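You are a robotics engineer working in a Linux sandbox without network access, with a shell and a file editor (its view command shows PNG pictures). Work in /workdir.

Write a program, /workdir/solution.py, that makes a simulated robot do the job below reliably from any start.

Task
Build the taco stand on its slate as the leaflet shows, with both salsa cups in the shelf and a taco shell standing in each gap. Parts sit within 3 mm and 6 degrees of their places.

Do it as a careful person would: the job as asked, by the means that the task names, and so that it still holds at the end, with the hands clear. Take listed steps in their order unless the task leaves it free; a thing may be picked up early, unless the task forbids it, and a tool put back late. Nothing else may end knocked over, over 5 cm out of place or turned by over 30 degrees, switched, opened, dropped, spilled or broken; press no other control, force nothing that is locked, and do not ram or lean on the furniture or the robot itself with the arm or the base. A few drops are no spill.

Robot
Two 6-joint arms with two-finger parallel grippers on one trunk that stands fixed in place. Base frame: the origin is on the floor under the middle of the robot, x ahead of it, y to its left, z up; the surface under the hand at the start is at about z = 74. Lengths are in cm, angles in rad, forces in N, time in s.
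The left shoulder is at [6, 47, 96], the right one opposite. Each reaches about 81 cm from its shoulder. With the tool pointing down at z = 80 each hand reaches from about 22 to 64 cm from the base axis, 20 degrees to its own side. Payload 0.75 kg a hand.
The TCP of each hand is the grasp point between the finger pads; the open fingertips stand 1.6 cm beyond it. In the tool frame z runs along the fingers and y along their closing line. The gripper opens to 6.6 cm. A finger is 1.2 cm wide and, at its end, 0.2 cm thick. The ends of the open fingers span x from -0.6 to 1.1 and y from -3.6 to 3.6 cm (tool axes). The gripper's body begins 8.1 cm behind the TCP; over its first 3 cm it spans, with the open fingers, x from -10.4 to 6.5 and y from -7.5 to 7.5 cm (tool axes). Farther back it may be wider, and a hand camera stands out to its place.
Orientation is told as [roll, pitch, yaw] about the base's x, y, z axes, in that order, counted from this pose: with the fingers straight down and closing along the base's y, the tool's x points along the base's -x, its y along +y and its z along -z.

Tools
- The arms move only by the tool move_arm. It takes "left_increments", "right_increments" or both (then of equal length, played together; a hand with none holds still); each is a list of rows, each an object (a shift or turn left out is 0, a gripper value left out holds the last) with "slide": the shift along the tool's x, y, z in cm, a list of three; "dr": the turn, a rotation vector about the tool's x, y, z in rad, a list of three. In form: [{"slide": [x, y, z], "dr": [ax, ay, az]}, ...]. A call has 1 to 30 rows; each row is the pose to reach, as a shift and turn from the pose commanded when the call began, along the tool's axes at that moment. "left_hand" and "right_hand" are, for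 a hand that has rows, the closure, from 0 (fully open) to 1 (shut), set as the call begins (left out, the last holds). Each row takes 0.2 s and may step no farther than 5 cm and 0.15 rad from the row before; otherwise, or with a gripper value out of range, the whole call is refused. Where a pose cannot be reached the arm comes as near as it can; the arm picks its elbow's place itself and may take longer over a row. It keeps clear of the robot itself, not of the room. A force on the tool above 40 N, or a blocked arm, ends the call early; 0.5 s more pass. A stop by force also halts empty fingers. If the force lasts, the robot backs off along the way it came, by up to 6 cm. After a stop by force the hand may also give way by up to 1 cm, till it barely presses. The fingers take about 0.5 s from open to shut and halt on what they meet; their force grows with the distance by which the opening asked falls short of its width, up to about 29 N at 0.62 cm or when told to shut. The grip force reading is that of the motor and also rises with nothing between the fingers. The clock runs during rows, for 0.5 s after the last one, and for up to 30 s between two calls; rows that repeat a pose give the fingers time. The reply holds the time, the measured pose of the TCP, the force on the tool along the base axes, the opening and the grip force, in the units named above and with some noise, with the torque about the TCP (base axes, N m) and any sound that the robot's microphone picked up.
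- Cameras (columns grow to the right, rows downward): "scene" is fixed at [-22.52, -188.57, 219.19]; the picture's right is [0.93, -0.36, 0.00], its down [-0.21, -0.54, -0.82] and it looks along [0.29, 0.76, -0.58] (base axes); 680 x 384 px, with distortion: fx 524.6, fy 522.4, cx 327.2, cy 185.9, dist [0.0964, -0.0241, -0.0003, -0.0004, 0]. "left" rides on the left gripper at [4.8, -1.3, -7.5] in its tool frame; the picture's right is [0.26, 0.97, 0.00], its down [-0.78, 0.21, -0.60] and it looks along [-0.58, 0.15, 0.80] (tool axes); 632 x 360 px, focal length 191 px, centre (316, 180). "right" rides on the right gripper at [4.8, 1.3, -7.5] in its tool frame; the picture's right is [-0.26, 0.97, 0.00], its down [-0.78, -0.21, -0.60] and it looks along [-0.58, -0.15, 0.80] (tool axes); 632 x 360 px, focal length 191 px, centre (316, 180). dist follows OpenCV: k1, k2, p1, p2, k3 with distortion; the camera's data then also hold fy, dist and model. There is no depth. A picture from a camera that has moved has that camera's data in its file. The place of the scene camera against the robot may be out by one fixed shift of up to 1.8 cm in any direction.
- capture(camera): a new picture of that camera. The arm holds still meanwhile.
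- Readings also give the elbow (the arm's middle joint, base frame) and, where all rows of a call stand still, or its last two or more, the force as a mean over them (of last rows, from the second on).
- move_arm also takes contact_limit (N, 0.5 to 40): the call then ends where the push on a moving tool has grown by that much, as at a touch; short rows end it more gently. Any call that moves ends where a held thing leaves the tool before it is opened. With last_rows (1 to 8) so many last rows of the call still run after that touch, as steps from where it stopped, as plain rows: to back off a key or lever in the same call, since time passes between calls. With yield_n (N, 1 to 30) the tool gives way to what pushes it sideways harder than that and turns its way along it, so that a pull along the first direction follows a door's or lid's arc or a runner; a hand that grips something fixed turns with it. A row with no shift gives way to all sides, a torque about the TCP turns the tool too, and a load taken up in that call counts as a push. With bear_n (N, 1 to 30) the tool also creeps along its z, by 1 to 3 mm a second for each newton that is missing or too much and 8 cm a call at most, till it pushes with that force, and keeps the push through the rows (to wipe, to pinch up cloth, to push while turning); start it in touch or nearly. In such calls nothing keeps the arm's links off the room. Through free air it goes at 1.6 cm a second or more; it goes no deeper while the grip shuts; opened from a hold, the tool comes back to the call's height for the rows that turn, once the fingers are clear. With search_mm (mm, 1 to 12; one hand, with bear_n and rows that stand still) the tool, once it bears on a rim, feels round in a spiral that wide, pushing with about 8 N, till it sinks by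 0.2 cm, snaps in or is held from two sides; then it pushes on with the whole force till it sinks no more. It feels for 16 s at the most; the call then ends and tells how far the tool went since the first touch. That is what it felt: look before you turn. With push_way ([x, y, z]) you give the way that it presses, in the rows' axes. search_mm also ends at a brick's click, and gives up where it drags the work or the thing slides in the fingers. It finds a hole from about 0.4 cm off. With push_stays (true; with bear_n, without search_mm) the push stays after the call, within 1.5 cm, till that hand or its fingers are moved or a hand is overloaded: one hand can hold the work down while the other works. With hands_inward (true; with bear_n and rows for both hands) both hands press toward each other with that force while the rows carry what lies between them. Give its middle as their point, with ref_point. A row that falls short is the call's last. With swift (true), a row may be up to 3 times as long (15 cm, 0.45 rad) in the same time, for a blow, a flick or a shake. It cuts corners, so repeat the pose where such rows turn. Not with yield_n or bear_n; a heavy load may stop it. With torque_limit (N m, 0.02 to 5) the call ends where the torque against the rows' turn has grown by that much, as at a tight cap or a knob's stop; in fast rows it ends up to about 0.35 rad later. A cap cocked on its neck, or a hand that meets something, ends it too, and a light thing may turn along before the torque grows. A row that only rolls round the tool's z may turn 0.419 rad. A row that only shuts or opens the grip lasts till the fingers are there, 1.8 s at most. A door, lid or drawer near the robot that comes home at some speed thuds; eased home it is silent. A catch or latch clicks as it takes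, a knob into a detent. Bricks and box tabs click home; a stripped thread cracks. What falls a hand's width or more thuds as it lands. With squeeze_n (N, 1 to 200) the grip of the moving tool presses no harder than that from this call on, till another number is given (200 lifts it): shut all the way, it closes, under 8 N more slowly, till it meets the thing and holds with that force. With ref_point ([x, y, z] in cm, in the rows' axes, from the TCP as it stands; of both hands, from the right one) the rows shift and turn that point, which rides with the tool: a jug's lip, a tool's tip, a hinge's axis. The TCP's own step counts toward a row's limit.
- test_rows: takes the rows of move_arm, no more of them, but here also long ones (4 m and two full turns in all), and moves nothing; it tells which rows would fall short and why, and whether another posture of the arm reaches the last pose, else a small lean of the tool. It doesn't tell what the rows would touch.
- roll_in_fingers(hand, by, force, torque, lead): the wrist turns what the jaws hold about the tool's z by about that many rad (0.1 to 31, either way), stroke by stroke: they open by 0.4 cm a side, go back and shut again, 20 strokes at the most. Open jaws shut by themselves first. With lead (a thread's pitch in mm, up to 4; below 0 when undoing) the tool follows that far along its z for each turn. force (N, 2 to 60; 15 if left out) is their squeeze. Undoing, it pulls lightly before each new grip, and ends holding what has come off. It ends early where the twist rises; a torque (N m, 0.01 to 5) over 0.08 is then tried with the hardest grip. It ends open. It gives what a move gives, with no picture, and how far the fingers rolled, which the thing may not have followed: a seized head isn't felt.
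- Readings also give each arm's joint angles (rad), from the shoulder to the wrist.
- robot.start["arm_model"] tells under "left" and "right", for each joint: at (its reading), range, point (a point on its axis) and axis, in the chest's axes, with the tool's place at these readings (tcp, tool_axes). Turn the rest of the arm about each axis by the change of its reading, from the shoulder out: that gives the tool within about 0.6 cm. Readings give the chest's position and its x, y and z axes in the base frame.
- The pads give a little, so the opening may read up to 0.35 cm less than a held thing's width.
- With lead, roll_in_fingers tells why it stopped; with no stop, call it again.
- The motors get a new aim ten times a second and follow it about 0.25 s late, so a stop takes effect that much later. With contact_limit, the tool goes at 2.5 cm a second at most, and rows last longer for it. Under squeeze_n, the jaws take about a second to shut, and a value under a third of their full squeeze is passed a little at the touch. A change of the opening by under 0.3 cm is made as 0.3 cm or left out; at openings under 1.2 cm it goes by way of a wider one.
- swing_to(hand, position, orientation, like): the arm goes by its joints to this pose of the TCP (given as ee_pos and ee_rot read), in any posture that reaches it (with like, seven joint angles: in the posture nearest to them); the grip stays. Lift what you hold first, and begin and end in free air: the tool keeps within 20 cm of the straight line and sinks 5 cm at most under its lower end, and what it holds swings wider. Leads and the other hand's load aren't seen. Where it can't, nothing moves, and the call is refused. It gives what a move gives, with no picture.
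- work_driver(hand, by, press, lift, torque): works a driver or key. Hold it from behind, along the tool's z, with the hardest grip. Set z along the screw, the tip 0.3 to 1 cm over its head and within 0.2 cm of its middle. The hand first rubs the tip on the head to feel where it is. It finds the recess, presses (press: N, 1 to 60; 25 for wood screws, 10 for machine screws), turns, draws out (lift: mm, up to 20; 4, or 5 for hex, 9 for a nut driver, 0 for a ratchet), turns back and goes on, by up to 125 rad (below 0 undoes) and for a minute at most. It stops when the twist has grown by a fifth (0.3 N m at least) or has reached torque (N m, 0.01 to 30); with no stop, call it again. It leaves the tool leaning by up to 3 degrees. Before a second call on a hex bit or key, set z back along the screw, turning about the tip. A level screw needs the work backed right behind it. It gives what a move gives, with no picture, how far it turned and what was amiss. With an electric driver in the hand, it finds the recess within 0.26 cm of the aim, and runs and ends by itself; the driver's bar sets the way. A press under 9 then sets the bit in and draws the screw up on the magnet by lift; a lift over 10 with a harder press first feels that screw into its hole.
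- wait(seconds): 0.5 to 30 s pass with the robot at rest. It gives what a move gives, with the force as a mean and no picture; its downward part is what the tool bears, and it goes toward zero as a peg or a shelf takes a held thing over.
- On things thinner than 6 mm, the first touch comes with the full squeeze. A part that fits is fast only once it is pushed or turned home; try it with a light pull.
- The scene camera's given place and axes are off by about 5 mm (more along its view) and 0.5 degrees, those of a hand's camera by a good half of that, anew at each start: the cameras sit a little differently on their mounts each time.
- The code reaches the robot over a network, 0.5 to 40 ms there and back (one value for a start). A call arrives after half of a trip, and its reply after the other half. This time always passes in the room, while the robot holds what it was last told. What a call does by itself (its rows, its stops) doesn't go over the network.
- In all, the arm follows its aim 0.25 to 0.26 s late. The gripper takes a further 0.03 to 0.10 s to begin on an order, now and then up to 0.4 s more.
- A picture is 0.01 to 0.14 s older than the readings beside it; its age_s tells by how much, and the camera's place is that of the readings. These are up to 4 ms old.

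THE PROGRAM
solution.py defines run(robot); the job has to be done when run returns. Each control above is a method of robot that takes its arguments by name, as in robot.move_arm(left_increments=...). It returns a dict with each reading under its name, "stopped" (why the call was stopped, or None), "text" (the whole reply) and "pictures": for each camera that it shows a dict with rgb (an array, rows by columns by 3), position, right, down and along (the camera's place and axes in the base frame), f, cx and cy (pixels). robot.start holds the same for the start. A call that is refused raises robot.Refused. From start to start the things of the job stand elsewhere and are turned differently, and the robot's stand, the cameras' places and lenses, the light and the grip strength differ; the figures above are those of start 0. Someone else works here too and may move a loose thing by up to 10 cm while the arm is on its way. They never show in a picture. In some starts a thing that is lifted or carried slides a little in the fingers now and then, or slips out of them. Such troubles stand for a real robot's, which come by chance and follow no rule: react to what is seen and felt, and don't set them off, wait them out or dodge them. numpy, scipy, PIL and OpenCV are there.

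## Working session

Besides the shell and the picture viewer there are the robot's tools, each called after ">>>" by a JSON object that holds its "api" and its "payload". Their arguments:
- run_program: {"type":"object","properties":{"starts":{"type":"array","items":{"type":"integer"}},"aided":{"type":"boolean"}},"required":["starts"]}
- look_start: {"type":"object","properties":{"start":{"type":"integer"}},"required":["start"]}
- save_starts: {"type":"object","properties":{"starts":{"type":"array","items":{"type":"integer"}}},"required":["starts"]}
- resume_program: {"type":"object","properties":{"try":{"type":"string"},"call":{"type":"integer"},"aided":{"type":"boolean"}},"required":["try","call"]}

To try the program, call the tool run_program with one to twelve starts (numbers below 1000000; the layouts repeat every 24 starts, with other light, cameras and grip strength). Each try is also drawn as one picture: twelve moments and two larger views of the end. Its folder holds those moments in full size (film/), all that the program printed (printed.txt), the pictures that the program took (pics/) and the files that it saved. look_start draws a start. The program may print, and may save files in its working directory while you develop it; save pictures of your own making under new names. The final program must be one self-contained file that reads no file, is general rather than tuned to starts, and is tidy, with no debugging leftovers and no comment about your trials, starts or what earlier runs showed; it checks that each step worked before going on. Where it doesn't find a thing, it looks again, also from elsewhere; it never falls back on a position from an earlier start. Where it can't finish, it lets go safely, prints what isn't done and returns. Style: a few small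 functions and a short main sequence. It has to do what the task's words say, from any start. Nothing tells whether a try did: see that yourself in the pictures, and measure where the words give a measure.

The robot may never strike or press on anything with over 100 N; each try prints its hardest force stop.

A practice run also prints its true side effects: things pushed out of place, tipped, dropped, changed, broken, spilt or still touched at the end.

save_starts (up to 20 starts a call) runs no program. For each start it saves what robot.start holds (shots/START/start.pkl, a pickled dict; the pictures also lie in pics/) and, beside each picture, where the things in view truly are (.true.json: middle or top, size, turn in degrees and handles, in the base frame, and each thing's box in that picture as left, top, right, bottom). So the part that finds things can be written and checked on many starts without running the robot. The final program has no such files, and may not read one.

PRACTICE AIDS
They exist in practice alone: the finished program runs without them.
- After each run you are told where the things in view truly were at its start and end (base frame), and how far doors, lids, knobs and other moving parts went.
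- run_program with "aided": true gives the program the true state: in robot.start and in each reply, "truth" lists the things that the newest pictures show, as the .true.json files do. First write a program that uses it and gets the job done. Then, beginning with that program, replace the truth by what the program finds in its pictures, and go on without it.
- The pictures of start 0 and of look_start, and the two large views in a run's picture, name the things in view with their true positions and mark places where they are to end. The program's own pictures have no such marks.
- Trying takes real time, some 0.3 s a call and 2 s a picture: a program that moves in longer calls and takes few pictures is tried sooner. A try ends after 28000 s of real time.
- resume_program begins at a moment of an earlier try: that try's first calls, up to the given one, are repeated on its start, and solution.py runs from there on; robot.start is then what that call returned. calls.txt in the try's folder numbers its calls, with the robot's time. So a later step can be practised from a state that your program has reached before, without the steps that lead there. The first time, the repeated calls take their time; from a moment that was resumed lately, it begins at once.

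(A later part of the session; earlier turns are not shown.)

```bash
cd /workdir; ls; wc -l src/*; cat dev.sh; cat src/a_geometry.py src/b_models.py src/c_world.py
```

```text
__pycache__
armlib.py
ba14.pkl
bias.py
build.sh
cams14.pkl
cmds.py
col.py
cupdata.py
cupfit.py
cupfit2.py
cupshow.py
deck.py
dev.sh
devlog.py
dims.py
errm.py
exp1.py
exp2.py
fake.py
fin.py
fing.py
fing2.py
fit1.py
fit2.py
fo.py
kin.py
lag.py
lib.py
logs.py
mk.sh
mont.py
ov.py
pics
play.py
rel.py
rel2.py
rp.py
rpl.py
runs
shots
show.py
solution.py
src
start0
sv.py
t1.py
t10.py
t11.py
t12.py
t2.py
t3.py
t4.py
t5.py
t6.py
t7.py
t8.py
t9.py
tb.sh
tl.sh
tmp
tour.py
tour14.pkl
truth.py
vis0.py
  201 src/a_geometry.py
  166 src/b_models.py
  122 src/c_world.py
  228 src/d_vision.py
  218 src/e_hand.py
  248 src/f_find.py
  206 src/g_plan.py
   44 src/h_seats.py
  264 src/i_skills.py
  147 src/z_main.py
 1844 total
#!/bin/bash
# development build
cd /workdir; cat src/[a-z]_*.py > lib.py; echo -e "\nLIMIT=14\ndef note(*a): pass\ndef dev_views(v): pass\ndef dev_true(f): return ''\ndef dev_check(w): return ''\ndef dev_review(w): pass" >> lib.py
cat src/[a-z]_*.py devlog.py $1 > solution.py; python -m py_compile solution.py
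"""Builds the taco stand: rails, dividers, shelf, salsa cups and taco shells.

The hand cameras are matched against models of the parts. One Kalman filter holds the places
of the parts and the errors of both arms, so every picture refines both. Each part is picked,
passed to the other hand where the reach asks for it, lined up under both cameras, set in,
and checked. Lengths are in cm, angles in rad, poses are 4 x 4 matrices.
"""
from collections import defaultdict, namedtuple
from itertools import islice, product

import cv2
import numpy as np
from scipy.spatial import ConvexHull, cKDTree
from scipy.spatial.transform import Rotation

DEG = np.pi / 180
EYE = np.eye(4)


class Trouble(Exception):
    """A step did not work out."""


# ---------------------------------------------------------------- poses

def shift(x=0.0, y=0.0, z=0.0):
    T = np.eye(4)
    T[:3, 3] = x, y, z
    return T


def turn(axis, angle):
    i, j = {"x": (1, 2), "y": (2, 0), "z": (0, 1)}[axis]
    T = EYE + np.zeros(np.shape(angle) + (1, 1))
    T[..., i, i] = T[..., j, j] = np.cos(angle)
    T[..., j, i] = np.sin(angle)
    T[..., i, j] = -T[..., j, i]
    return T


def pose_of(axes, point):
    T = shift(*point)
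    T[:3, :3] = Rotation.from_matrix(axes).as_matrix()
    return T


def inverse(T):
    out = np.eye(4)
    out[:3, :3] = T[:3, :3].T
    out[:3, 3] = -T[:3, :3].T @ T[:3, 3]
    return out


def apply(T, points):
    return points @ T[:3, :3].T + T[:3, 3]


def from_twist(twist):
    T = shift(*twist[:3])
    T[:3, :3] = cv2.Rodrigues(np.array(twist[3:], float))[0]
    return T


def to_twist(T):
    return np.r_[T[:3, 3], Rotation.from_matrix(T[:3, :3]).as_rotvec()]


def adjoint(T):
    """Takes a twist in the frame T to the frame in which T is given."""
    A = np.zeros((6, 6))
    A[:3, :3] = A[3:, 3:] = T[:3, :3]
    A[:3, 3:] = np.cross(T[:3, 3], T[:3, :3].T).T
    return A


def blend(A, B, share):
    return A @ from_twist(share * to_twist(inverse(A) @ B))


def norm(vectors):
    return np.linalg.norm(vectors, axis=-1)


def unit(vectors):
    return vectors / (norm(vectors)[..., None] + 1e-12)


def angle_between(A, B):
    return norm(to_twist(inverse(A) @ B)[3:])


def distance_between(A, B):
    return norm(A[:3, 3] - B[:3, 3])


def spread(x, y, z, about_x, about_y, about_z):
    """A pose covariance from standard deviations in cm and degrees."""
    return np.diag(np.square([x, y, z, about_x * DEG, about_y * DEG, about_z * DEG]))


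# ---------------------------------------------------------------- solids

class Prism:
    """An outline with holes, drawn out along z. Its paint is the brightness of top and side faces,
    then red and blue against green, all as logarithms of the ratio to the table."""

    def __init__(self, loops, low, high, paint, frame=EYE):
        self.loops = [np.array(loop, float) for loop in loops]
        self.paint, self.frame = np.array(paint), frame
        self.low = np.r_[self.loops[0].min(0) - 1e-3, low]
        self.high = np.r_[self.loops[0].max(0) + 1e-3, high]
        self.corners = np.concatenate(self.loops)
        self.sides = np.concatenate([np.roll(loop, -1, 0) - loop for loop in self.loops])
        self.normals = unit(np.c_[self.sides[:, 1], -self.sides[:, 0], np.zeros(len(self.sides))])

    def edges(self):
        """Rows of: both ends of an edge and the normals of its two faces."""
        count = len(self.corners)
        before = np.concatenate([np.roll(n, 1, 0) for n in np.split(self.normals, np.cumsum(list(map(len, self.loops)))[:-1])])
        a0, b0, a1, b1 = (apply(self.frame, np.c_[xy, np.full(count, z)])
                          for z in (self.low[2], self.high[2]) for xy in (self.corners, self.corners + self.sides))
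        side, before, up = (n @ self.frame[:3, :3].T for n in (self.normals, before, np.tile([0, 0, 1.0], (count, 1))))
        return np.concatenate([np.stack(e, 1) for e in ((a0, b0, side, -up), (a1, b1, side, up), (a0, a1, side, before))])

    def points(self, step):
        """Points on the edges and the flat faces."""
        lines = [np.linspace(a, b, int(norm(b - a) / step) + 2)[:-1] for a, b in self.edges()[:, :2]]
        grid = np.array(list(product(*(np.arange(a + step, b, 1.5 * step) for a, b in zip(self.low[:2], self.high[:2])))))
        inside = [p for p in grid if sum(cv2.pointPolygonTest(loop.astype(np.float32), tuple(p), False) > 0
                                         for loop in self.loops) == 1]
        faces = [apply(self.frame, np.array([[*p, z] for p in inside]).reshape(-1, 3)) for z in (self.low[2], self.high[2])]
        return np.concatenate(lines + faces)

    def hit(self, T, origin, rays):
        """Which rays meet the prism, how far away, and how much the face there looks upward."""
        T = T @ self.frame
        start, rays = apply(inverse(T), origin), rays @ T[:3, :3] + 1e-10
        t0, t1 = (self.low - start) / rays, (self.high - start) / rays
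        enter, leave = np.minimum(t0, t1).max(1).clip(0), np.maximum(t0, t1).min(1)
        index = np.flatnonzero(enter < leave)
        if not len(index):
            return index, enter[index], enter[index]
        rays, enter, offset = rays[index], enter[index], self.corners - start[:2]
        across = rays[:, :1] * self.sides[:, 1] - rays[:, 1:2] * self.sides[:, 0] + 1e-14
        t = (offset[:, 0] * self.sides[:, 1] - offset[:, 1] * self.sides[:, 0]) / across
        along = (offset[:, 0] * rays[:, 1:2] - offset[:, 1] * rays[:, :1]) / across
        crossed = (along >= 0) & (along < 1) & (t > enter[:, None])
        on_cap = crossed.sum(1) % 2 == 1
        t = np.where(crossed, t, np.inf)
        distance = np.where(on_cap, enter, t.min(1))
        upward = np.where(on_cap, -np.sign(rays[:, 2]) * T[2, 2], (self.normals @ T[2, :3])[t.argmin(1)])
        met = distance <= leave[index]
        return index[met], distance[met], upward[met]


class Hull:
    """The convex hull of some corners."""

    def __init__(self, corners):
        self.corners = np.array(corners, float)
        hull = ConvexHull(self.corners)
        self.planes = np.unique(hull.equations.round(6), axis=0)
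        pairs = np.unique(np.sort(hull.simplices[:, [0, 1, 1, 2, 0, 2]].reshape(-1, 2)), axis=0)
        self.points = np.concatenate([np.linspace(a, b, int(norm(b - a)) + 2) for a, b in self.corners[pairs]])

    def distance(self, points):
        return (points @ self.planes[:, :3].T + self.planes[:, 3]).max(1)

    def entry(self, T, origin, rays, margin):
        """How far each ray goes till it meets the hull, grown by the margin."""
        height = self.planes[:, :3] @ apply(inverse(T), origin) + self.planes[:, 3] - margin
        slope = rays @ T[:3, :3] @ self.planes[:, :3].T + 1e-10
        t = -height / slope
        enter, leave = np.where(slope < 0, t, 0).max(1), np.where(slope > 0, t, np.inf).min(1)
        return np.where(enter < leave, enter, np.inf)


def rectangle(half_x, half_y, x=0.0, y=0.0):
    return np.array([[-1, -1], [1, -1], [1, 1], [-1, 1]]) * [half_x, half_y] + [x, y]


def circle(radius, x=0.0):
    angle = np.arange(24) * 15 * DEG
    return np.c_[x + radius * np.cos(angle), radius * np.sin(angle)]


def arch(half_width, foot, top, power=2.0):
    angle = np.linspace(0, np.pi, 25)
    x, z = np.sign(np.cos(angle)) * abs(np.cos(angle)) ** (2 / power), abs(np.sin(angle)) ** (2 / power)
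    return list(zip(half_width * x, foot + (top - foot) * z))


def notch(x, half_width, mouth, depth, chamfer):
    """A chamfered slot in an outline: cut upward and run through to the right, or downward and to the left."""
    way = np.sign(depth)
    half = [(half_width + chamfer, mouth), (half_width, mouth + way * chamfer), (half_width, mouth + depth)]
    return [(x - way * w, z) for w, z in half] + [(x + way * w, z) for w, z in half[::-1]]


def box(xs, ys, zs):
    return list(product(xs, ys, zs))


# ---------------------------------------------------------------- the parts
# Each has its origin in the middle of its foot and x along its length.

TABLE_Z = 74.0
SLATE_TOP, GROOVE_DEPTH, GROOVE_Y = 1.6, 0.8, 2.2
RAIL_TOP, TAB_X, TAB_TOP = 3.4, 10.8, 4.2
SLOTS = -12.8 + 4.6 * np.arange(5)
SLOT_DEPTH = 1.3
HOLE_X = 5.32
SHELL_FOOT, SHELL_HEIGHT, SHELL_LEAN = 0.91, 6.14, 0.126
UPRIGHT = turn("x", 90 * DEG)
WOOD = (-0.7, -1.2, 0.17, -0.25)


def slate_solids():
    grooves = [rectangle(14.1, 0.45, y=y)[::-1] for y in (-GROOVE_Y, GROOVE_Y)]
    return [Prism([rectangle(16, 8.5)] + grooves, 0, SLATE_TOP, (-0.39, -1.4, -0.06, 0.15)),
            Prism([rectangle(15, 4)], 0.1, SLATE_TOP - GROOVE_DEPTH, (-1.5, -1.5, -0.06, 0.15))]


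def rail_solids():
    tab = [(TAB_X + 1.2, RAIL_TOP), (TAB_X + 1.2, TAB_TOP - 0.2), (TAB_X + 1.0, TAB_TOP),
           (TAB_X - 1.0, TAB_TOP), (TAB_X - 1.2, TAB_TOP - 0.2), (TAB_X - 1.2, RAIL_TOP)]
    slots = [p for x in SLOTS[::-1] for p in notch(x, 0.35, RAIL_TOP, -SLOT_DEPTH, 0.2)]
    outline = [(-14, 0.2), (-13.8, 0), (13.8, 0), (14, 0.2), (14, RAIL_TOP)] + tab + slots + [(-14, RAIL_TOP)]
    return [Prism([outline], -0.4, 0.4, (-0.17, -0.85, 0.22, -0.3), UPRIGHT)]


def divider_solids():
    notches = [p for x in (-GROOVE_Y, GROOVE_Y) for p in notch(x, 0.46, 0, SLOT_DEPTH, 0.22)]
    outline = [(-5.6, 0)] + notches + [(5.6, 0)] + arch(5.6, 1.2, 6.8)
    return [Prism([outline], -0.3, 0.3, (-0.5, -1.0, -0.55, -0.32), UPRIGHT)]


def shelf_solids():
    holes = [loop[::-1] for s in (-1, 1) for loop in (rectangle(0.48, 1.26, s * GROOVE_Y), circle(2.1, s * HOLE_X))]
    return [Prism([rectangle(8, 2.8)] + holes, 0, 0.8, (-0.92, -1.5, 0.88, 0.03))]


def cup_solids():
    def ring(outer, inner, low, high, paint):
        return Prism([circle(outer), circle(inner)[::-1]], low, high, paint)
    white, shaded, solids = (-0.05, -0.05, -0.03, 0.04), (-0.02, -0.02, -0.06, 0.12), []
    for low in 1.212 * np.arange(4):
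        radius = 1.705 + 0.09 * low
        solids += [ring(radius, radius - 0.06, low, low + 1.212, white),
                   ring(radius - 0.06, radius - 0.25 if low else 1.385, low, low + 1.212, shaded)]
    return solids + [ring(2.14, 1.92, 4.848, 5.09, (0.1, 0, -0.04, 0.08)), Prism([circle(1.385)], 0, 0.1, white),
                     Prism([circle(1.375)], 0.1, 0.25, (-1.3, -1.3, -0.04, 0.08))]


def shell_solids():
    paint = (-0.3, -0.68, 0.2, -0.55)
    wall = [(-6.38, 0), (6.38, 0)] + arch(6.38, 1.3, SHELL_HEIGHT / np.cos(SHELL_LEAN), 1.76)
    stand = shift(y=-SHELL_FOOT) @ turn("x", 90 * DEG + SHELL_LEAN)
    return [Prism([wall], -0.18, 0, paint, turn("z", angle) @ stand) for angle in (0, np.pi)] + [
        Prism([rectangle(6.38, SHELL_FOOT - 0.1)], 0, 0.18, (-0.68, -0.68, 0.2, -0.55))]


def rack_solids(half_x, half_y, bar_x):
    return [Prism([rectangle(half_x, half_y)], 0, 0.6, WOOD)] + [
        Prism([rectangle(0.5, half_y, x)], 0.6, 1.7, WOOD) for x in (-bar_x, bar_x)]


def rest_solids():
    return [Prism([rectangle(0.58, 3.6, x)], 0, 1.2, (-0.4, -1.0, 0.17, -0.25)) for x in (-1, 1)]


def leaflet_solids():
    return [Prism([rectangle(21, 15.1, y=15.1)], -0.4, 0, (0, 0, -0.05, 0.13), turn("x", 61 * DEG))]


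class Shape:
    def __init__(self, solids):
        self.solids = solids
        self.edges = np.concatenate([solid.edges() for solid in solids])
        points = np.concatenate([solid.points(0.5) for solid in solids])
        self.points = points[np.unique((points / 0.35).round(), axis=0, return_index=True)[1]]
        self.corners = np.array(box(*zip(points.min(0), points.max(0))))
        self.middle = self.corners.mean(0)
        self.radius = norm(self.corners[0] - self.middle)
        self.hull = Hull(self.corners)
        self.feet = self.corners[::2] * [0.7, 0.7, 0]
        self.faces = ConvexHull(points).equations


SHAPES = {kind: Shape(solids) for kind, solids in {
    "slate": slate_solids(), "rail": rail_solids(), "divider": divider_solids(), "shelf": shelf_solids(),
    "cup": cup_solids(), "shell": shell_solids(), "rail rack": rack_solids(9, 3.7, 7.5),
    "divider rack": rack_solids(5, 9.2, 4.1), "shelf rest": rest_solids(), "leaflet": leaflet_solids()}.items()}

COUNTS = {"rail": 2, "divider": 5, "shelf": 1, "cup": 2, "shell": 4}
STOCK = {"rail rack": ("rail", [shift(0, y, 0.6) for y in (-2.1, 2.1)]),
         "divider rack": ("divider", [shift(0, 3.8 * k, 0.6) for k in range(-2, 3)]),
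         "shelf rest": ("shelf", [shift(z=1.2)])}


# ---------------------------------------------------------------- the robot

SHOULDERS = {"left": np.array([6, 47, 96.0]), "right": np.array([6, -47, 96.0])}
ELBOW, FOREARM, WRIST_TO_TCP = (5.955, 0, 30), 30.0, 19.97
UPPER_ARM, UPPER_BEND = np.hypot(ELBOW[0], ELBOW[2]), np.arctan2(ELBOW[0], ELBOW[2])
JOINT_LOW = np.array([-2.9, -1.7, UPPER_BEND + 0.24, -2.9, 0.22, -2.9])
JOINT_HIGH = np.array([2.9, 1.17, 2.9, 2.9, 2.1, 2.9])
JOINT_AXES = (2, 1, 1, 2, 1, 2)
TOOL_DOWN = turn("y", np.pi)
FULL_OPENING = 6.6
FINGER_TIP = np.array([0.33, 0, 1.73])
FINGER_END = box((-0.15, 0.82), (0, 0.24), (1.73,)) + [
    (-2.05, 0.53, -3.6), (1.7, 0.53, -3.6), (-1.7, 2.52, -3.6), (1.9, 2.52, -3.6)]
FINGER = [Hull(FINGER_END), Hull(FINGER_END[4:] + box((-2.6, 2.6), (0.55, 2.55), (-4.8, -5.8)) + box((-1.5, 1.5), (0.55, 2.55), (-8.1,)))]
PALM = [Hull(box((-2.4, 2.4), (-7.5, 7.5), (-8.1, -12.5))), Hull(box((-10.5, -2), (-2.4, 2.4), (-9.5, -15))),
        Hull(box((2, 6.5), (-2.6, 2.6), (-7.6, -11))), Hull(box((-3, 3), (-3.5, 3.5), (-12.5, -23)))]
FOREARM_HULL = Hull(box((-3.5, 3.5), (-3.5, 3.5), (-3, FOREARM)))
DECK = Hull(box((0, 18), (-70, 70), (75, 83.5)))
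MOUNTS = {side: turn("z", way * 14.82 * DEG) @ shift(5, 0, -7.4) @ turn("y", -36.65 * DEG) @ turn("z", 90 * DEG)
          for side, way in (("left", -1), ("right", 1))}
FOCAL, CENTRE, PICTURE = 191.2, np.array([315.5, 179.5]), np.array([632, 360])


def link_frames(side, joints):
    """The frame of each link; the last one is the tool's."""
    steps = [shift(*SHOULDERS[side]), EYE, shift(*ELBOW), shift(z=FOREARM), EYE, shift(z=WRIST_TO_TCP)]
    frames = [EYE]
    for step, axis, angle in zip(steps, JOINT_AXES, joints):
        frames.append(frames[-1] @ step @ turn("xyz"[axis], angle))
    return frames[1:]


def solve_joints(side, tool):
    """The joint angles for one tool pose or many, with a straight arm where it lies too far away."""
    x, y, z = (tool[..., :3, 3] - WRIST_TO_TCP * tool[..., :3, 2] - SHOULDERS[side]).T
    bend = np.arccos(np.clip((x * x + y * y + z * z - UPPER_ARM ** 2 - FOREARM ** 2) / (2 * UPPER_ARM * FOREARM), -1, 1))
    waist = np.arctan2(y, x)
    lift = (np.arctan2(np.hypot(x, y), z) - UPPER_BEND
            - np.arctan2(FOREARM * np.sin(bend), UPPER_ARM + FOREARM * np.cos(bend)))
    M = turn("y", -lift - bend - UPPER_BEND) @ turn("z", -waist) @ tool
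    return np.array([waist, lift, bend + UPPER_BEND, np.arctan2(M[..., 1, 2], M[..., 0, 2]),
                     np.arccos(np.clip(M[..., 2, 2], -1, 1)), np.arctan2(M[..., 2, 1], -M[..., 2, 0])]).T


def joint_lags(side, joints):
    """How far the command runs ahead of each joint: to bear the arm's weight, and to beat friction."""
    links = np.array(link_frames(side, joints))
    at, axes = links[:, :3, 3], links[range(6), :3, JOINT_AXES]
    gripper = at[3] + links[5, :3, :3] @ [-0.6, 0, 8]
    moments = [0.775 * at[2] + 0.375 * at[3] + 0.85 * gripper - 2 * at[1], 0.85 * (gripper - at[3])]
    shoulder, wrist = 0.0981 * np.sum(np.cross(moments, [0, 0, -1]) * axes[[1, 3]], 1)
    return (np.array([0, 0.13 - 0.18 * shoulder, 0, -1.13 * wrist, 0, 0]) * DEG,
            np.array([0.12, 0.56 + 0.08 * shoulder, 0.33, 0.16, 0.14, 0.16]) * DEG)


def finger_frames(opening):
    return [np.diag([1, way, 1, 1.0]) @ shift(y=opening / 2) for way in (1, -1)]


def gripper_hulls(tool, opening):
    return ([(hull, tool @ frame) for frame in finger_frames(opening) for hull in FINGER]
            + [(hull, tool) for hull in PALM])


def tool_reading(reply, side):
    return shift(*reply[side + "_ee_pos"]) @ pose_of(
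        Rotation.from_euler("xyz", reply[side + "_ee_rot"]).as_matrix(), (0, 0, 0)) @ TOOL_DOWN


# ---------------------------------------------------------------- what is known about the room

class Frame:
    """An uncertain pose that rides on a parent frame. It takes six places in the world's covariance."""

    def __init__(self, world, parent, local, doubt):
        self.world, self.block = world, slice(len(world.cov), len(world.cov) + 6)
        world.cov = np.pad(world.cov, (0, 6))
        world.frames.append(self)
        self.reset(parent, local, doubt)

    def reset(self, parent, local, doubt):
        self.parent, self.local = parent, local
        self.world.cov[self.block] = self.world.cov[:, self.block] = 0
        self.loosen(doubt)

    def attach(self, parent, doubt):
        self.reset(parent, (inverse(parent.pose()) if parent else EYE) @ self.pose(), doubt)

    def loosen(self, doubt, axes=None):
        """Adds a doubt, told in the frame's own axes or in these."""
        A = np.eye(6) if axes is None else adjoint(inverse(self.pose()) @ axes)
        self.world.cov[self.block, self.block] += A @ doubt @ A.T

    def fade(self, keep, doubt):
        self.local = blend(EYE, self.local, keep)
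        self.world.cov[self.block] *= keep
        self.world.cov[:, self.block] *= keep
        self.loosen((1 - keep ** 2) * doubt)

    def pose(self):
        return self.parent.pose() @ self.local if self.parent else self.local

    def motions(self):
        return adjoint(self.pose())

    def jacobian(self):
        J = self.parent.jacobian() if self.parent else np.zeros((6, len(self.world.cov)))
        J[:, self.block] = self.motions()
        return J

    def correct(self, step):
        self.local = self.local @ from_twist(step)


class Linkage(Frame):
    """An arm's six joints: what they read, and by how much they truly differ from that."""

    def __init__(self, world, base, side, doubt):
        super().__init__(world, base, EYE, doubt)
        self.side, self.reading, self.offsets = side, np.zeros(6), np.zeros(6)

    def links(self, joints=None):
        joints = self.reading if joints is None else joints
        return [self.parent.pose() @ frame for frame in link_frames(self.side, joints + self.offsets)]

    def pose(self):
        return self.links()[-1]

    def motions(self):
        links = np.array(self.links())
        axes = links[range(6), :3, JOINT_AXES]
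        return np.c_[np.cross(links[:, :3, 3], axes), axes].T

    def correct(self, step):
        self.offsets = self.offsets + step


class Thing(Frame):
    def __init__(self, world, kind, parent, local, doubt):
        super().__init__(world, parent, local, doubt)
        self.kind, self.shape, self.seat = kind, SHAPES[kind], None
        world.things.append(self)

    def body(self):
        return self.shape, self.pose()

    def points(self):
        return apply(self.pose(), self.shape.points)

    def middle(self):
        return apply(self.pose(), self.shape.middle)

    def unsettle(self, doubt):
        """Adds a doubt that is told in the room's axes, about the point under the thing's middle."""
        self.loosen(doubt, shift(*self.middle()[:2], self.points()[:, 2].min()))


class World:
    def __init__(self):
        self.cov, self.frames, self.things, self.hands, self.slate = np.zeros((0, 0)), [], [], [], None

    def all(self, kind):
        return [thing for thing in self.things if thing.kind == kind]

    def without(self, *things):
        return [thing for thing in self.things if thing not in things]

    def riders(self, support):
        return [thing for thing in self.things if thing.parent is support]

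    def forget(self, thing):
        """Gives up what is known of a thing's place, and of a rack that it leaves empty."""
        self.things = self.without(thing)
        if thing.parent in self.things and thing.parent.kind in STOCK and not self.riders(thing.parent):
            self.things = self.without(thing.parent)

    def relation(self, frame, other):
        """How the frame moves against the other one with each unknown, and the covariance of that."""
        G = adjoint(inverse(frame.pose())) @ (frame.jacobian() - other.jacobian())
        return G, G @ self.cov @ G.T

    def absorb(self, G, doubt, twist, information):
        """Kalman update with a relation that was found to be off by the twist."""
        cross = self.cov @ G.T
        step = cross @ np.linalg.solve(doubt, twist)
        self.cov -= cross @ np.linalg.solve(np.eye(6) + information @ doubt, information) @ cross.T
        self.cov = (self.cov + self.cov.T) / 2
        for frame in self.frames:
            frame.correct(step[frame.block])
```

```bash
cd /workdir; cat src/d_vision.py src/e_hand.py
```

```text
# ---------------------------------------------------------------- matching models to a picture

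Edges = namedtuple("Edges", "points pixels normals contrast")
Match = namedtuple("Match", "twist information quality count")
TO_PAINT = np.array([[0, 1, 0], [1, -1, 0], [0, -1, 1.0]])
CHROMA_WEIGHT = np.array([1, 2.5, 2.5])
MODEL_DOUBT = spread(0.015, 0.015, 0.015, 0.08, 0.08, 0.08)
GROUP_DOUBT = spread(0.15, 0.15, 0.15, 1, 1, 1)
GOOD_MATCH = defaultdict(lambda: 0.42, cup=0.36, rail=0.3, slate=0.47)
WEAK_MATCH = 0.3


def project(camera, points):
    local = apply(inverse(camera), points)
    return CENTRE + FOCAL * local[..., :2] / local[..., 2:].clip(0.5)


def rays_through(camera, pixels):
    return unit(np.c_[(pixels - CENTRE) / FOCAL, np.ones(len(pixels))] @ camera[:3, :3].T)


def in_picture(pixels, border=3):
    return np.all((pixels > border) & (pixels < PICTURE - 1 - border), -1)


def cast(bodies, origin, rays):
    """The distance to the first of the bodies along each ray, and the paint seen there."""
    nearest, paint = np.full(len(rays), np.inf), np.zeros((len(rays), 3))
    for shape, T in bodies:
        towards = apply(T, shape.middle) - origin
        near = np.flatnonzero(towards @ towards - (rays @ towards) ** 2 < shape.radius ** 2)
        for solid in shape.solids if len(near) else []:
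            index, distance, upward = solid.hit(T, origin, rays[near])
            closer = distance < nearest[near[index]]
            index = near[index[closer]]
            top, side = solid.paint[:2]
            nearest[index], paint[index] = distance[closer], solid.paint[1:]
            paint[index, 0] += (top - side) * upward[closer].clip(0)
    return nearest, paint


def robot_distance(hulls, origin, rays):
    return np.min([hull.entry(T, origin, rays, margin) for hull, T, margin in hulls], 0)


def outline_points(shape, T, origin, most):
    """Evenly spread points on those edges of a body that may show, with the edges' directions."""
    ends, faces = apply(T, shape.edges[:, :2]), shape.edges[:, 2:] @ T[:3, :3].T
    facing = np.sum((origin - ends[:, :1]) * faces, 2) > 0
    ends = ends[facing.any(1) & ((np.sum(faces[:, 0] * faces[:, 1], 1) < 0.9) | ~facing.all(1))]
    sizes = np.r_[0, np.cumsum(FOCAL * norm(unit(ends[:, 1] - origin) - unit(ends[:, 0] - origin)))]
    place = np.interp(np.arange(1, sizes[-1], max(2.5, sizes[-1] / most)), sizes, np.arange(len(sizes)))
    ends = ends[place.astype(int)]
    return ends[:, 0] + (place % 1)[:, None] * (ends[:, 1] - ends[:, 0]), unit(ends[:, 1] - ends[:, 0])


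def visible_edges(camera, targets, bodies, hulls):
    """Where the camera should see edges of the targets, and the change of paint across them."""
    origin = camera[:3, 3]
    points, ways = map(np.concatenate, zip(*(outline_points(*body, origin, 900 / len(targets) ** 0.5) for body in targets)))
    pixels = project(camera, points)
    keep = in_picture(pixels) & ((points - origin) @ camera[:3, 2] > 1)
    points, ways, pixels = points[keep], ways[keep], pixels[keep]
    rays = unit(points - origin)
    keep = np.minimum(cast(bodies, origin, rays)[0], robot_distance(hulls, origin, rays)) > norm(points - origin) - 0.05
    points, ways, pixels = points[keep], ways[keep], pixels[keep]
    normals = unit(project(camera, points + 0.01 * ways) - pixels)[:, ::-1] * [1, -1]
    sides = [cast(bodies, origin, rays_through(camera, pixels + way * 0.8 * normals))[1] for way in (1, -1)]
    contrast = (sides[0] - sides[1]) * CHROMA_WEIGHT
    return Edges(*(values[norm(contrast) > 0.15] for values in (points, pixels, normals, contrast)))


def edge_jacobian(camera, frame, edges):
    """How far each edge moves along its normal, in pixels, with a twist of the frame."""
    local = apply(inverse(camera), edges.points)
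    slope = np.c_[edges.normals, -np.sum(edges.normals * local[:, :2], 1) / local[:, 2]] * FOCAL / local[:, 2:]
    slope = slope @ camera[:3, :3].T @ frame[:3, :3]
    return np.c_[slope, np.cross(apply(inverse(frame), edges.points), slope)]


def edge_response(rgb, edges, reach, window):
    """Across each edge in half pixels: the strength of the expected change of paint, and a score from 0 to 1."""
    line = edges.pixels[:, None] + edges.normals[:, None] * np.arange(-reach - 1, reach + 1.1, 0.5)[:, None]
    beside = edges.normals[:, None, ::-1] * [1, -1]
    colour = sum(cv2.remap(rgb, (line + k * beside).astype(np.float32), None, cv2.INTER_LINEAR,
                           borderMode=cv2.BORDER_REPLICATE) for k in (-1, 0, 1)) / 3
    change = (colour[:, 4:] - colour[:, :-4]) / (cv2.blur(colour, (window, 1))[:, 2:-2] + 6) @ TO_PAINT.T * CHROMA_WEIGHT
    strength = np.sum(change * unit(edges.contrast)[:, None], 2).clip(0)
    agreement = strength ** 2 / (np.sum(change ** 2, 2) + 1e-4)
    return strength, strength / (strength + 0.08 + 0.05 * norm(edges.contrast)[:, None]) * agreement


def coarse_step(rgb, edges, J, twist, doubt, leeway, blur):
    """Searches widely for the twist that brings most edges onto matching ones in the picture."""
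    reach = int(min(4 * blur + 2, 45))
    score = cv2.GaussianBlur(edge_response(rgb, edges, reach, 13)[1], (0, 1), blur / 2 + 0.6)
    random, mean, strictness = np.random.default_rng(0), np.zeros(6), np.linalg.inv(doubt)
    for _ in range(6):
        steps = mean + random.standard_normal((700, 6)) @ np.linalg.cholesky(leeway).T
        columns = np.clip(np.rint(2 * (steps @ J.T + reach)).astype(int), 0, 4 * reach)
        unlikely = np.sum((twist + steps) @ strictness * (twist + steps), 1)
        best = steps[np.argsort(0.002 * unlikely - score[np.arange(len(J)), columns].mean(1))[:50]]
        mean, leeway = best.mean(0), 1.3 * np.cov(best.T) + 0.02 * leeway
    return mean


def fine_step(rgb, edges, J, twist, doubt):
    """Least squares onto the nearest matching edges."""
    strength, score = edge_response(rgb, edges, 4, 41)
    before, here, after = strength[:, :-2], strength[:, 1:-1], strength[:, 2:]
    places = np.arange(-3.5, 3.6, 0.5) + 0.25 * ((before - after) / (before - 2 * here + after - 1e-9)).clip(-1, 1)
    peaks = score[:, 1:-1] * ((here >= before) & (here > after))
    step, strictness, rows = np.zeros(6), np.linalg.inv(doubt), np.arange(len(J))
    for width in (2.0, 1.5, 1.0, 1.0, 1.0):
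        weights = peaks * np.exp(-0.5 * ((places - (J @ step)[:, None]) / width) ** 2)
        weight, place = weights.max(1), places[rows, weights.argmax(1)]
        information = J.T @ (J * weight[:, None])
        step = np.linalg.solve(information + strictness, J.T @ (weight * place) - strictness @ twist)
    return step, information, np.average(weight, weights=norm(edges.contrast).clip(0, 1) ** 2)


def match_edges(rgb, camera, frame, doubt, edges_after):
    """Finds the twist of a frame that fits the picture; edges_after(motion) gives the edges that ride with it."""
    twist, leeway, found = np.zeros(6), doubt, None
    for _ in range(7):
        moved = frame @ from_twist(twist)
        edges = edges_after(moved @ inverse(frame))
        if len(edges.points) < 15:
            return None
        edges = Edges(*(values[::len(edges.points) // 300 + 1] for values in edges))
        J = edge_jacobian(camera, moved, edges)
        blur = np.sqrt(np.mean(np.sum(J @ leeway * J, 1)))
        if blur > 1.3 and not found:
            step = coarse_step(rgb, edges, J, twist, doubt, leeway, blur)
            leeway = np.linalg.inv(np.linalg.inv(leeway) + J.T @ J / len(J) * 40 / blur ** 2)
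            twist = to_twist(from_twist(twist) @ from_twist(step))
            continue
        step, information, quality = fine_step(rgb, edges, J, twist, doubt)
        twist = to_twist(from_twist(twist) @ from_twist(step))
        found = Match(twist, information, quality, len(J))
        if np.std(J @ step) < 0.4:
            break
    return found


def convinces(found, kind):
    """A weak match will do where it finds the thing about where it was expected."""
    return bool(found and found.quality > (WEAK_MATCH if norm(found.twist[:3]) < 0.7 else GOOD_MATCH[kind]))


class View:
    """A picture of a hand camera, with the readings of both arms at its time."""

    def __init__(self, hand, picture):
        self.hand, self.world, self.rgb = hand, hand.world, picture["rgb"].astype(np.float32)
        self.readings = [(h, h.joints, h.opening) for h in self.world.hands]
        self.matches = {}
        self.settle()

    def recall(self):
        for hand, joints, opening in self.readings:
            hand.assume(joints, opening)
        self.settle()
        return self

    def settle(self):
        self.camera = self.hand.camera.pose()
        self.hulls = [(hull, T, 0.12) for hull, T in self.hand.hulls()[:4]] + [
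            (hull, T, 0.4) for hand in self.world.hands if hand is not self.hand for hull, T in hand.hulls()]

    def match(self, frame, targets, others, doubt):
        def edges_after(motion):
            moved = [(shape, motion @ T) for shape, T in targets]
            return visible_edges(self.camera, moved, moved + others, self.hulls)
        return match_edges(self.rgb, self.camera, frame, doubt, edges_after)

    def refine(self, things, model_doubt):
        """Matches things that move with the first of them, and takes a good match into the world."""
        G, doubt = self.world.relation(things[0], self.hand.camera)
        others = [thing.body() for thing in self.world.without(*things)]
        found = self.match(things[0].pose(), [thing.body() for thing in things], others, doubt + model_doubt)
        if convinces(found, things[-1].kind):
            self.world.absorb(G, doubt + model_doubt, found.twist, found.information)
            self.settle()
        return found

    def study(self, things=None):
        """Goes through the things in view, the surest and largest first."""
        def rank(thing):
            doubt = self.world.relation(thing, self.hand.camera)[1]
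            seen = in_picture(project(self.camera, thing.points()[::20])).mean()
            return -seen * thing.shape.radius / np.sqrt(np.trace(doubt[:3, :3]) + 25 * np.trace(doubt[3:, 3:]))
        for thing in sorted(things or [thing for thing in self.world.things if thing.kind != "leaflet"], key=rank):
            riders = self.world.riders(thing)
            if riders and np.trace(self.world.relation(thing, self.hand.camera)[1]) > 0.2:
                self.refine([thing] + riders, GROUP_DOUBT)
            self.matches[thing] = self.refine([thing], MODEL_DOUBT)
        return self

    def shows(self, thing):
        return convinces(self.matches.get(thing), thing.kind)

    def find_fingers(self):
        """Finds how the camera sits on its mount, from the outline of the fingers."""
        tool = self.hand.tool.pose()

        def edges_after(motion):
            parts = []
            for frame in finger_frames(self.hand.opening):
                corners = apply(motion @ tool @ frame, FINGER[0].corners)
                pixels = project(self.camera, corners)
                ring = ConvexHull(pixels).vertices
                for a, b in zip(ring, np.roll(ring, -1)):
                    tip, root = sorted((a, b))
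                    if tip < 4 and norm(pixels[a] - pixels[b]) > 8:
                        points = corners[tip] + np.linspace(0.1, 0.7, 20 if root >= 4 else 6)[:, None] * (corners[root] - corners[tip])
                        outward = unit(pixels[b] - pixels[a])[::-1] * [1, -1]
                        parts.append((points, project(self.camera, points), np.tile(outward, (len(points), 1)),
                                      np.tile([1.0, 0, 0], (len(points), 1))))
            return Edges(*map(np.concatenate, zip(*parts)))
        G, doubt = self.world.relation(self.hand.tool, self.hand.camera)
        found = match_edges(self.rgb, self.camera, tool, doubt + MODEL_DOUBT, edges_after)
        if found and found.quality > 0.5:
            self.world.absorb(G, doubt + MODEL_DOUBT, found.twist, found.information)
            self.settle()
        return found


# ---------------------------------------------------------------- moving an arm

JOINT_DOUBT = np.diag(np.square(np.array([1.2, 1.2, 1.2, 2.0, 1.5, 2.0]) * DEG))
BASE_DOUBT = spread(0.3, 0.3, 0.3, 0.3, 0.3, 0.2)
POSTURE_DOUBT = spread(0.12, 0.12, 0.1, 0.3, 0.3, 0.3)
MOUNT_DOUBT = spread(0.3, 0.3, 0.3, 0.3, 0.3, 0.3)
PLAY_DOUBT = spread(0.02, 0.02, 0.02, 0.05, 0.05, 0.05)
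COMFORT = np.array([0.3, 0.3, 0.65, 0.4, 0.35, 0.4])
Grasp = namedtuple("Grasp", "pose width cost tipping", defaults=[0, 0])


class Room:
    """What a hand has to keep clear of."""

    def __init__(self, things, hulls=()):
        self.hulls = [(DECK, EYE), *hulls]
        self.clouds = [apply(T, hull.points) for hull, T in self.hulls] + [thing.points() for thing in things]
        self.low, self.high = (np.array([end(cloud, 0) for cloud in self.clouds]) for end in (np.min, np.max))

    def clearance(self, hulls, least=2.5):
        for hull, T in hulls:
            corners = apply(T, hull.corners)
            least = min(least, corners[:, 2].min() - TABLE_Z)
            reach = max(least, 0)
            for k in np.flatnonzero(np.all((self.low < corners.max(0) + reach) & (self.high > corners.min(0) - reach), 1)):
                least = min(least, hull.distance(apply(inverse(T), self.clouds[k])).min())
                if k < len(self.hulls):
                    least = min(least, self.hulls[k][0].distance(apply(inverse(self.hulls[k][1]), corners)).min())
        return least


class Hand:
    """One arm. It is steered joint by joint, with a lead that makes up for friction and sag."""

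    def __init__(self, robot, world, side):
        self.robot, self.world, self.side, self.load, self.grasp = robot, world, side, None, None
        base = Frame(world, None, shift(*SHOULDERS[side]), BASE_DOUBT)
        floor = Frame(world, base, shift(*-SHOULDERS[side]), np.zeros((6, 6)))
        self.linkage = Linkage(world, floor, side, JOINT_DOUBT)
        self.tool = Frame(world, self.linkage, EYE, POSTURE_DOUBT)
        self.camera = Frame(world, self.tool, MOUNTS[side], MOUNT_DOUBT)
        self.home = shift(33, 0.8 * SHOULDERS[side][1], 102) @ turn("y", -0.3) @ TOOL_DOWN
        self.read(robot.start)
        self.command, self.bias = self.joints.copy(), np.zeros(6)
        self.command[1] = np.pi - self.command[2] - self.command[4]
        world.hands.append(self)

    @property
    def joints(self):
        return self.linkage.reading

    @property
    def other(self):
        return next(hand for hand in self.world.hands if hand is not self)

    def read(self, reply):
        self.assume(solve_joints(self.side, tool_reading(reply, self.side)), reply[self.side + "_gripper_width"])
        self.reply = reply
        self.force = np.array(reply[self.side + "_wrist_force"])  # dev

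    def assume(self, joints, opening):
        """Takes on new readings. What was learnt about the last posture fades with the way moved."""
        self.tool.fade(np.exp(-norm(joints - self.joints) / 0.5), POSTURE_DOUBT)
        self.linkage.reading, self.opening = joints, opening

    def solve(self, tool):
        nominal = inverse(self.linkage.parent.pose()) @ tool @ inverse(self.tool.local)
        return solve_joints(self.side, nominal) - self.linkage.offsets

    def tool_at(self, joints):
        return self.linkage.links(joints)[-1] @ self.tool.local

    def strain(self, tool, slack=0.08):
        """Grows as a pose comes near the ends of the joints' ranges, and is infinite without that much slack."""
        joints = self.solve(tool)
        room = np.minimum(joints - JOINT_LOW, JOINT_HIGH - joints)
        return np.where(room.min(-1) > slack, 2 * np.sum((1 - room / COMFORT).clip(0) ** 2, -1), np.inf)

    def within_reach(self, tool):
        """The pose, drawn in toward the shoulder if need be."""
        inward = unit((SHOULDERS[self.side] - tool[:3, 3]) * [1, 1, 0])
        while self.solve(tool)[2] < JOINT_LOW[2] + 0.05:
            tool = shift(*0.3 * inward) @ tool
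        return tool

    def hulls(self, joints=None, opening=None):
        links = self.linkage.links(joints)
        opening = self.opening if opening is None else opening
        return gripper_hulls(links[-1] @ self.tool.local, opening) + [(FOREARM_HULL, links[2])]

    def bulk(self, joints=None):
        """The hulls of the arm and of what it holds."""
        return self.hulls(joints) + ([(self.load.shape.hull, self.tool_at(joints) @ self.load.local)] if self.load else [])

    def present_grasp(self):
        return Grasp(inverse(self.load.local), self.grasp.width)

    def spans(self, grasp):
        """Whether the shut jaws stand as far apart as this grasp needs."""
        slack = 0.3 + 0.04 * grasp.width
        return max(grasp.width - slack - 0.15, 0.06) < self.opening < grasp.width + slack

    def send(self, commands, **options):
        """Plays joint commands as rows, thirty to a call."""
        for first in range(0, len(commands), 30):
            origin = inverse(link_frames(self.side, self.command)[-1])
            twists = [to_twist(origin @ link_frames(self.side, c)[-1]) for c in commands[first:first + 30]]
            rows = [{"slide": t[:3].tolist(), "dr": t[3:].tolist()} for t in twists]
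            try:
                reply = self.robot.move_arm(**{self.side + "_increments": rows}, **options)
            except self.robot.Refused as refusal:
                raise Trouble(f"a move of the {self.side} arm was refused: {refusal}")
            self.command = commands[first:first + 30][-1]
            for hand in self.world.hands:
                hand.read(reply)
            if reply["stopped"]:
                self.command = self.joints.copy()
                raise Trouble(f"the {self.side} arm was stopped: {reply['stopped']}")
            if norm(self.command - self.joints) > 0.25:
                raise Trouble(f"the {self.side} arm does not follow")

    def led(self, joints, ways):
        """The command that brings the joints there, coming from these directions."""
        sag, friction = joint_lags(self.side, joints)
        return joints + self.bias + sag + ways * friction

    def rows_between(self, start, end, step):
        ends = [link_frames(self.side, joints)[-1] for joints in np.linspace(start, end, 5)]
        twists = np.array([to_twist(inverse(a) @ b) for a, b in zip(ends, ends[1:])])
        count = 4.2 * max(norm(twists[:, :3]).max() / step, norm(twists[:, 3:]).max() / min(0.14, 0.1 * step))
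        return list(np.linspace(start, end, int(count) + 2)[1:])

    def follow(self, path, step, free=True):
        """Goes through joint waypoints in rows of at most `step` cm. In free air it ends at ease, so as not to creep."""
        ways, last, commands = np.zeros(6), self.joints, [self.command]
        for joints in path:
            moving = abs(joints - last) > 0.04 * DEG
            ways, start, last = np.where(moving, np.sign(joints - last), ways), last, np.where(moving, joints, last)
            rows = self.rows_between(self.led(start, ways), self.led(last, ways), step)
            commands += self.rows_between(commands[-1], rows[0], 4.5) + rows[1:]
        if step > 0.5 and len(rows) > 1:
            commands[-1:] = [rows[-2] + share * (rows[-1] - rows[-2]) for share in (0.6, 0.9, 1)]
        self.send(commands[1:] + ([commands[-1]] * 2 + [self.led(last, 0)] if free else []))
        if free:
            self.bias += 0.25 * np.clip(last - self.joints, -0.5 * DEG, 0.5 * DEG) * abs(ways)

    def glide(self, poses, step=1.0, free=True):
        """Moves the tool in straight lines."""
        path, start = [], self.tool.pose()
        for goal in poses:
            count = int(distance_between(start, goal) / 2) + 1
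            path += [self.solve(blend(start, goal, (k + 1) / count)) for k in range(count)]
            start = goal
        if np.any((np.array(path) < JOINT_LOW - 0.08) | (np.array(path) > JOINT_HIGH + 0.06)):
            raise Trouble(f"the {self.side} arm cannot reach there")
        self.follow(path, step, free)

    def nudged(self, joints, points, offset):
        """Joints that shift these points by a small offset without the shoulder's lift, which sticks the most."""
        motions = self.linkage.motions()[:, [0, 2, 3, 4, 5]]
        J = np.concatenate([adjoint(shift(*-point))[:3] @ motions for point in points])
        return joints + np.insert(np.linalg.solve(J.T @ J + 2 * np.eye(5), J.T @ np.tile(offset, len(points))), 1, 0)

    def settle(self, goal, tolerance, step=1.0):
        for _ in range(4):
            self.glide([goal], step)
            if distance_between(self.tool.pose(), goal) + 6 * angle_between(self.tool.pose(), goal) < tolerance:
                return

    def ease(self):
        self.send(self.rows_between(self.command, self.led(self.joints, 0), 2))

    def grip(self, opening, squeeze=200):
        self.send([self.command] * (6 if opening == 0 else 1), squeeze_n=squeeze,
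                  **{self.side + "_hand": float(np.clip(1 - opening / FULL_OPENING, 0, 1))})

    def room(self):
        return Room(self.world.without(self.load, self.other.load), self.other.bulk())

    def passable(self, room, route):
        """Whether the arm keeps its distance along a route. Near its ends less will do."""
        path = [route[0]] + [row for a, b in zip(route, route[1:]) for row in self.rows_between(a, b, 2.0)]
        first, last = (0.75 * room.clearance(self.bulk(joints)) - 0.1 for joints in (path[0], path[-1]))
        order = sorted(range(len(path)), key=lambda k: (k % 4, k))
        return all(room.clearance(self.bulk(path[k])) > min(1.8, first + 0.3 * k, last + 0.3 * (len(path) - 1 - k)) for k in order)

    def routes(self, goal):
        start, end = self.tool.pose(), self.solve(goal)
        yield [end]
        for height in (4, 9, 15):
            over = [self.solve(self.within_reach(shift(z=height) @ pose)) for pose in (start, goal)]
            yield from ([over[0], end], [over[1], end], [*over, end], [over[0], self.solve(self.home), over[1], end])
        random = np.random.default_rng(0)
        for _ in range(60):
            yield [(self.joints + end) / 2 + random.normal([0, -0.3, 0.2, 0, 0, 0], 0.35), end]

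    def travel(self, goal):
        """Takes the tool to a far goal by a way that is free."""
        if distance_between(self.tool.pose(), goal) < 1.5 and angle_between(self.tool.pose(), goal) < 0.05:
            return
        room = self.room()
        for route in self.routes(goal):
            if np.all((np.array(route) > JOINT_LOW) & (np.array(route) < JOINT_HIGH)) and self.passable(room, [self.joints] + route):
                return self.follow(route, 2.5 if self.load else 3.5)
        raise Trouble(f"the {self.side} arm has no free way")

    def photograph(self):
        return View(self, self.robot.capture(camera=self.side)["pictures"][self.side])

    def aimed(self, eye, target, roll=0.0):
        """The tool pose in which the camera at `eye` sees the target clear of the fingers."""
        ahead = unit(np.subtract(target, eye))
        level = unit(np.array([ahead[0] + 0.5, ahead[1], 0]))
        right = unit(np.cross(level + [0, 0, 1], ahead))
        camera = pose_of(np.c_[right, np.cross(ahead, right), ahead], eye) @ turn("z", roll) @ turn("x", -30 * DEG)
        return camera @ inverse(self.camera.local)
```

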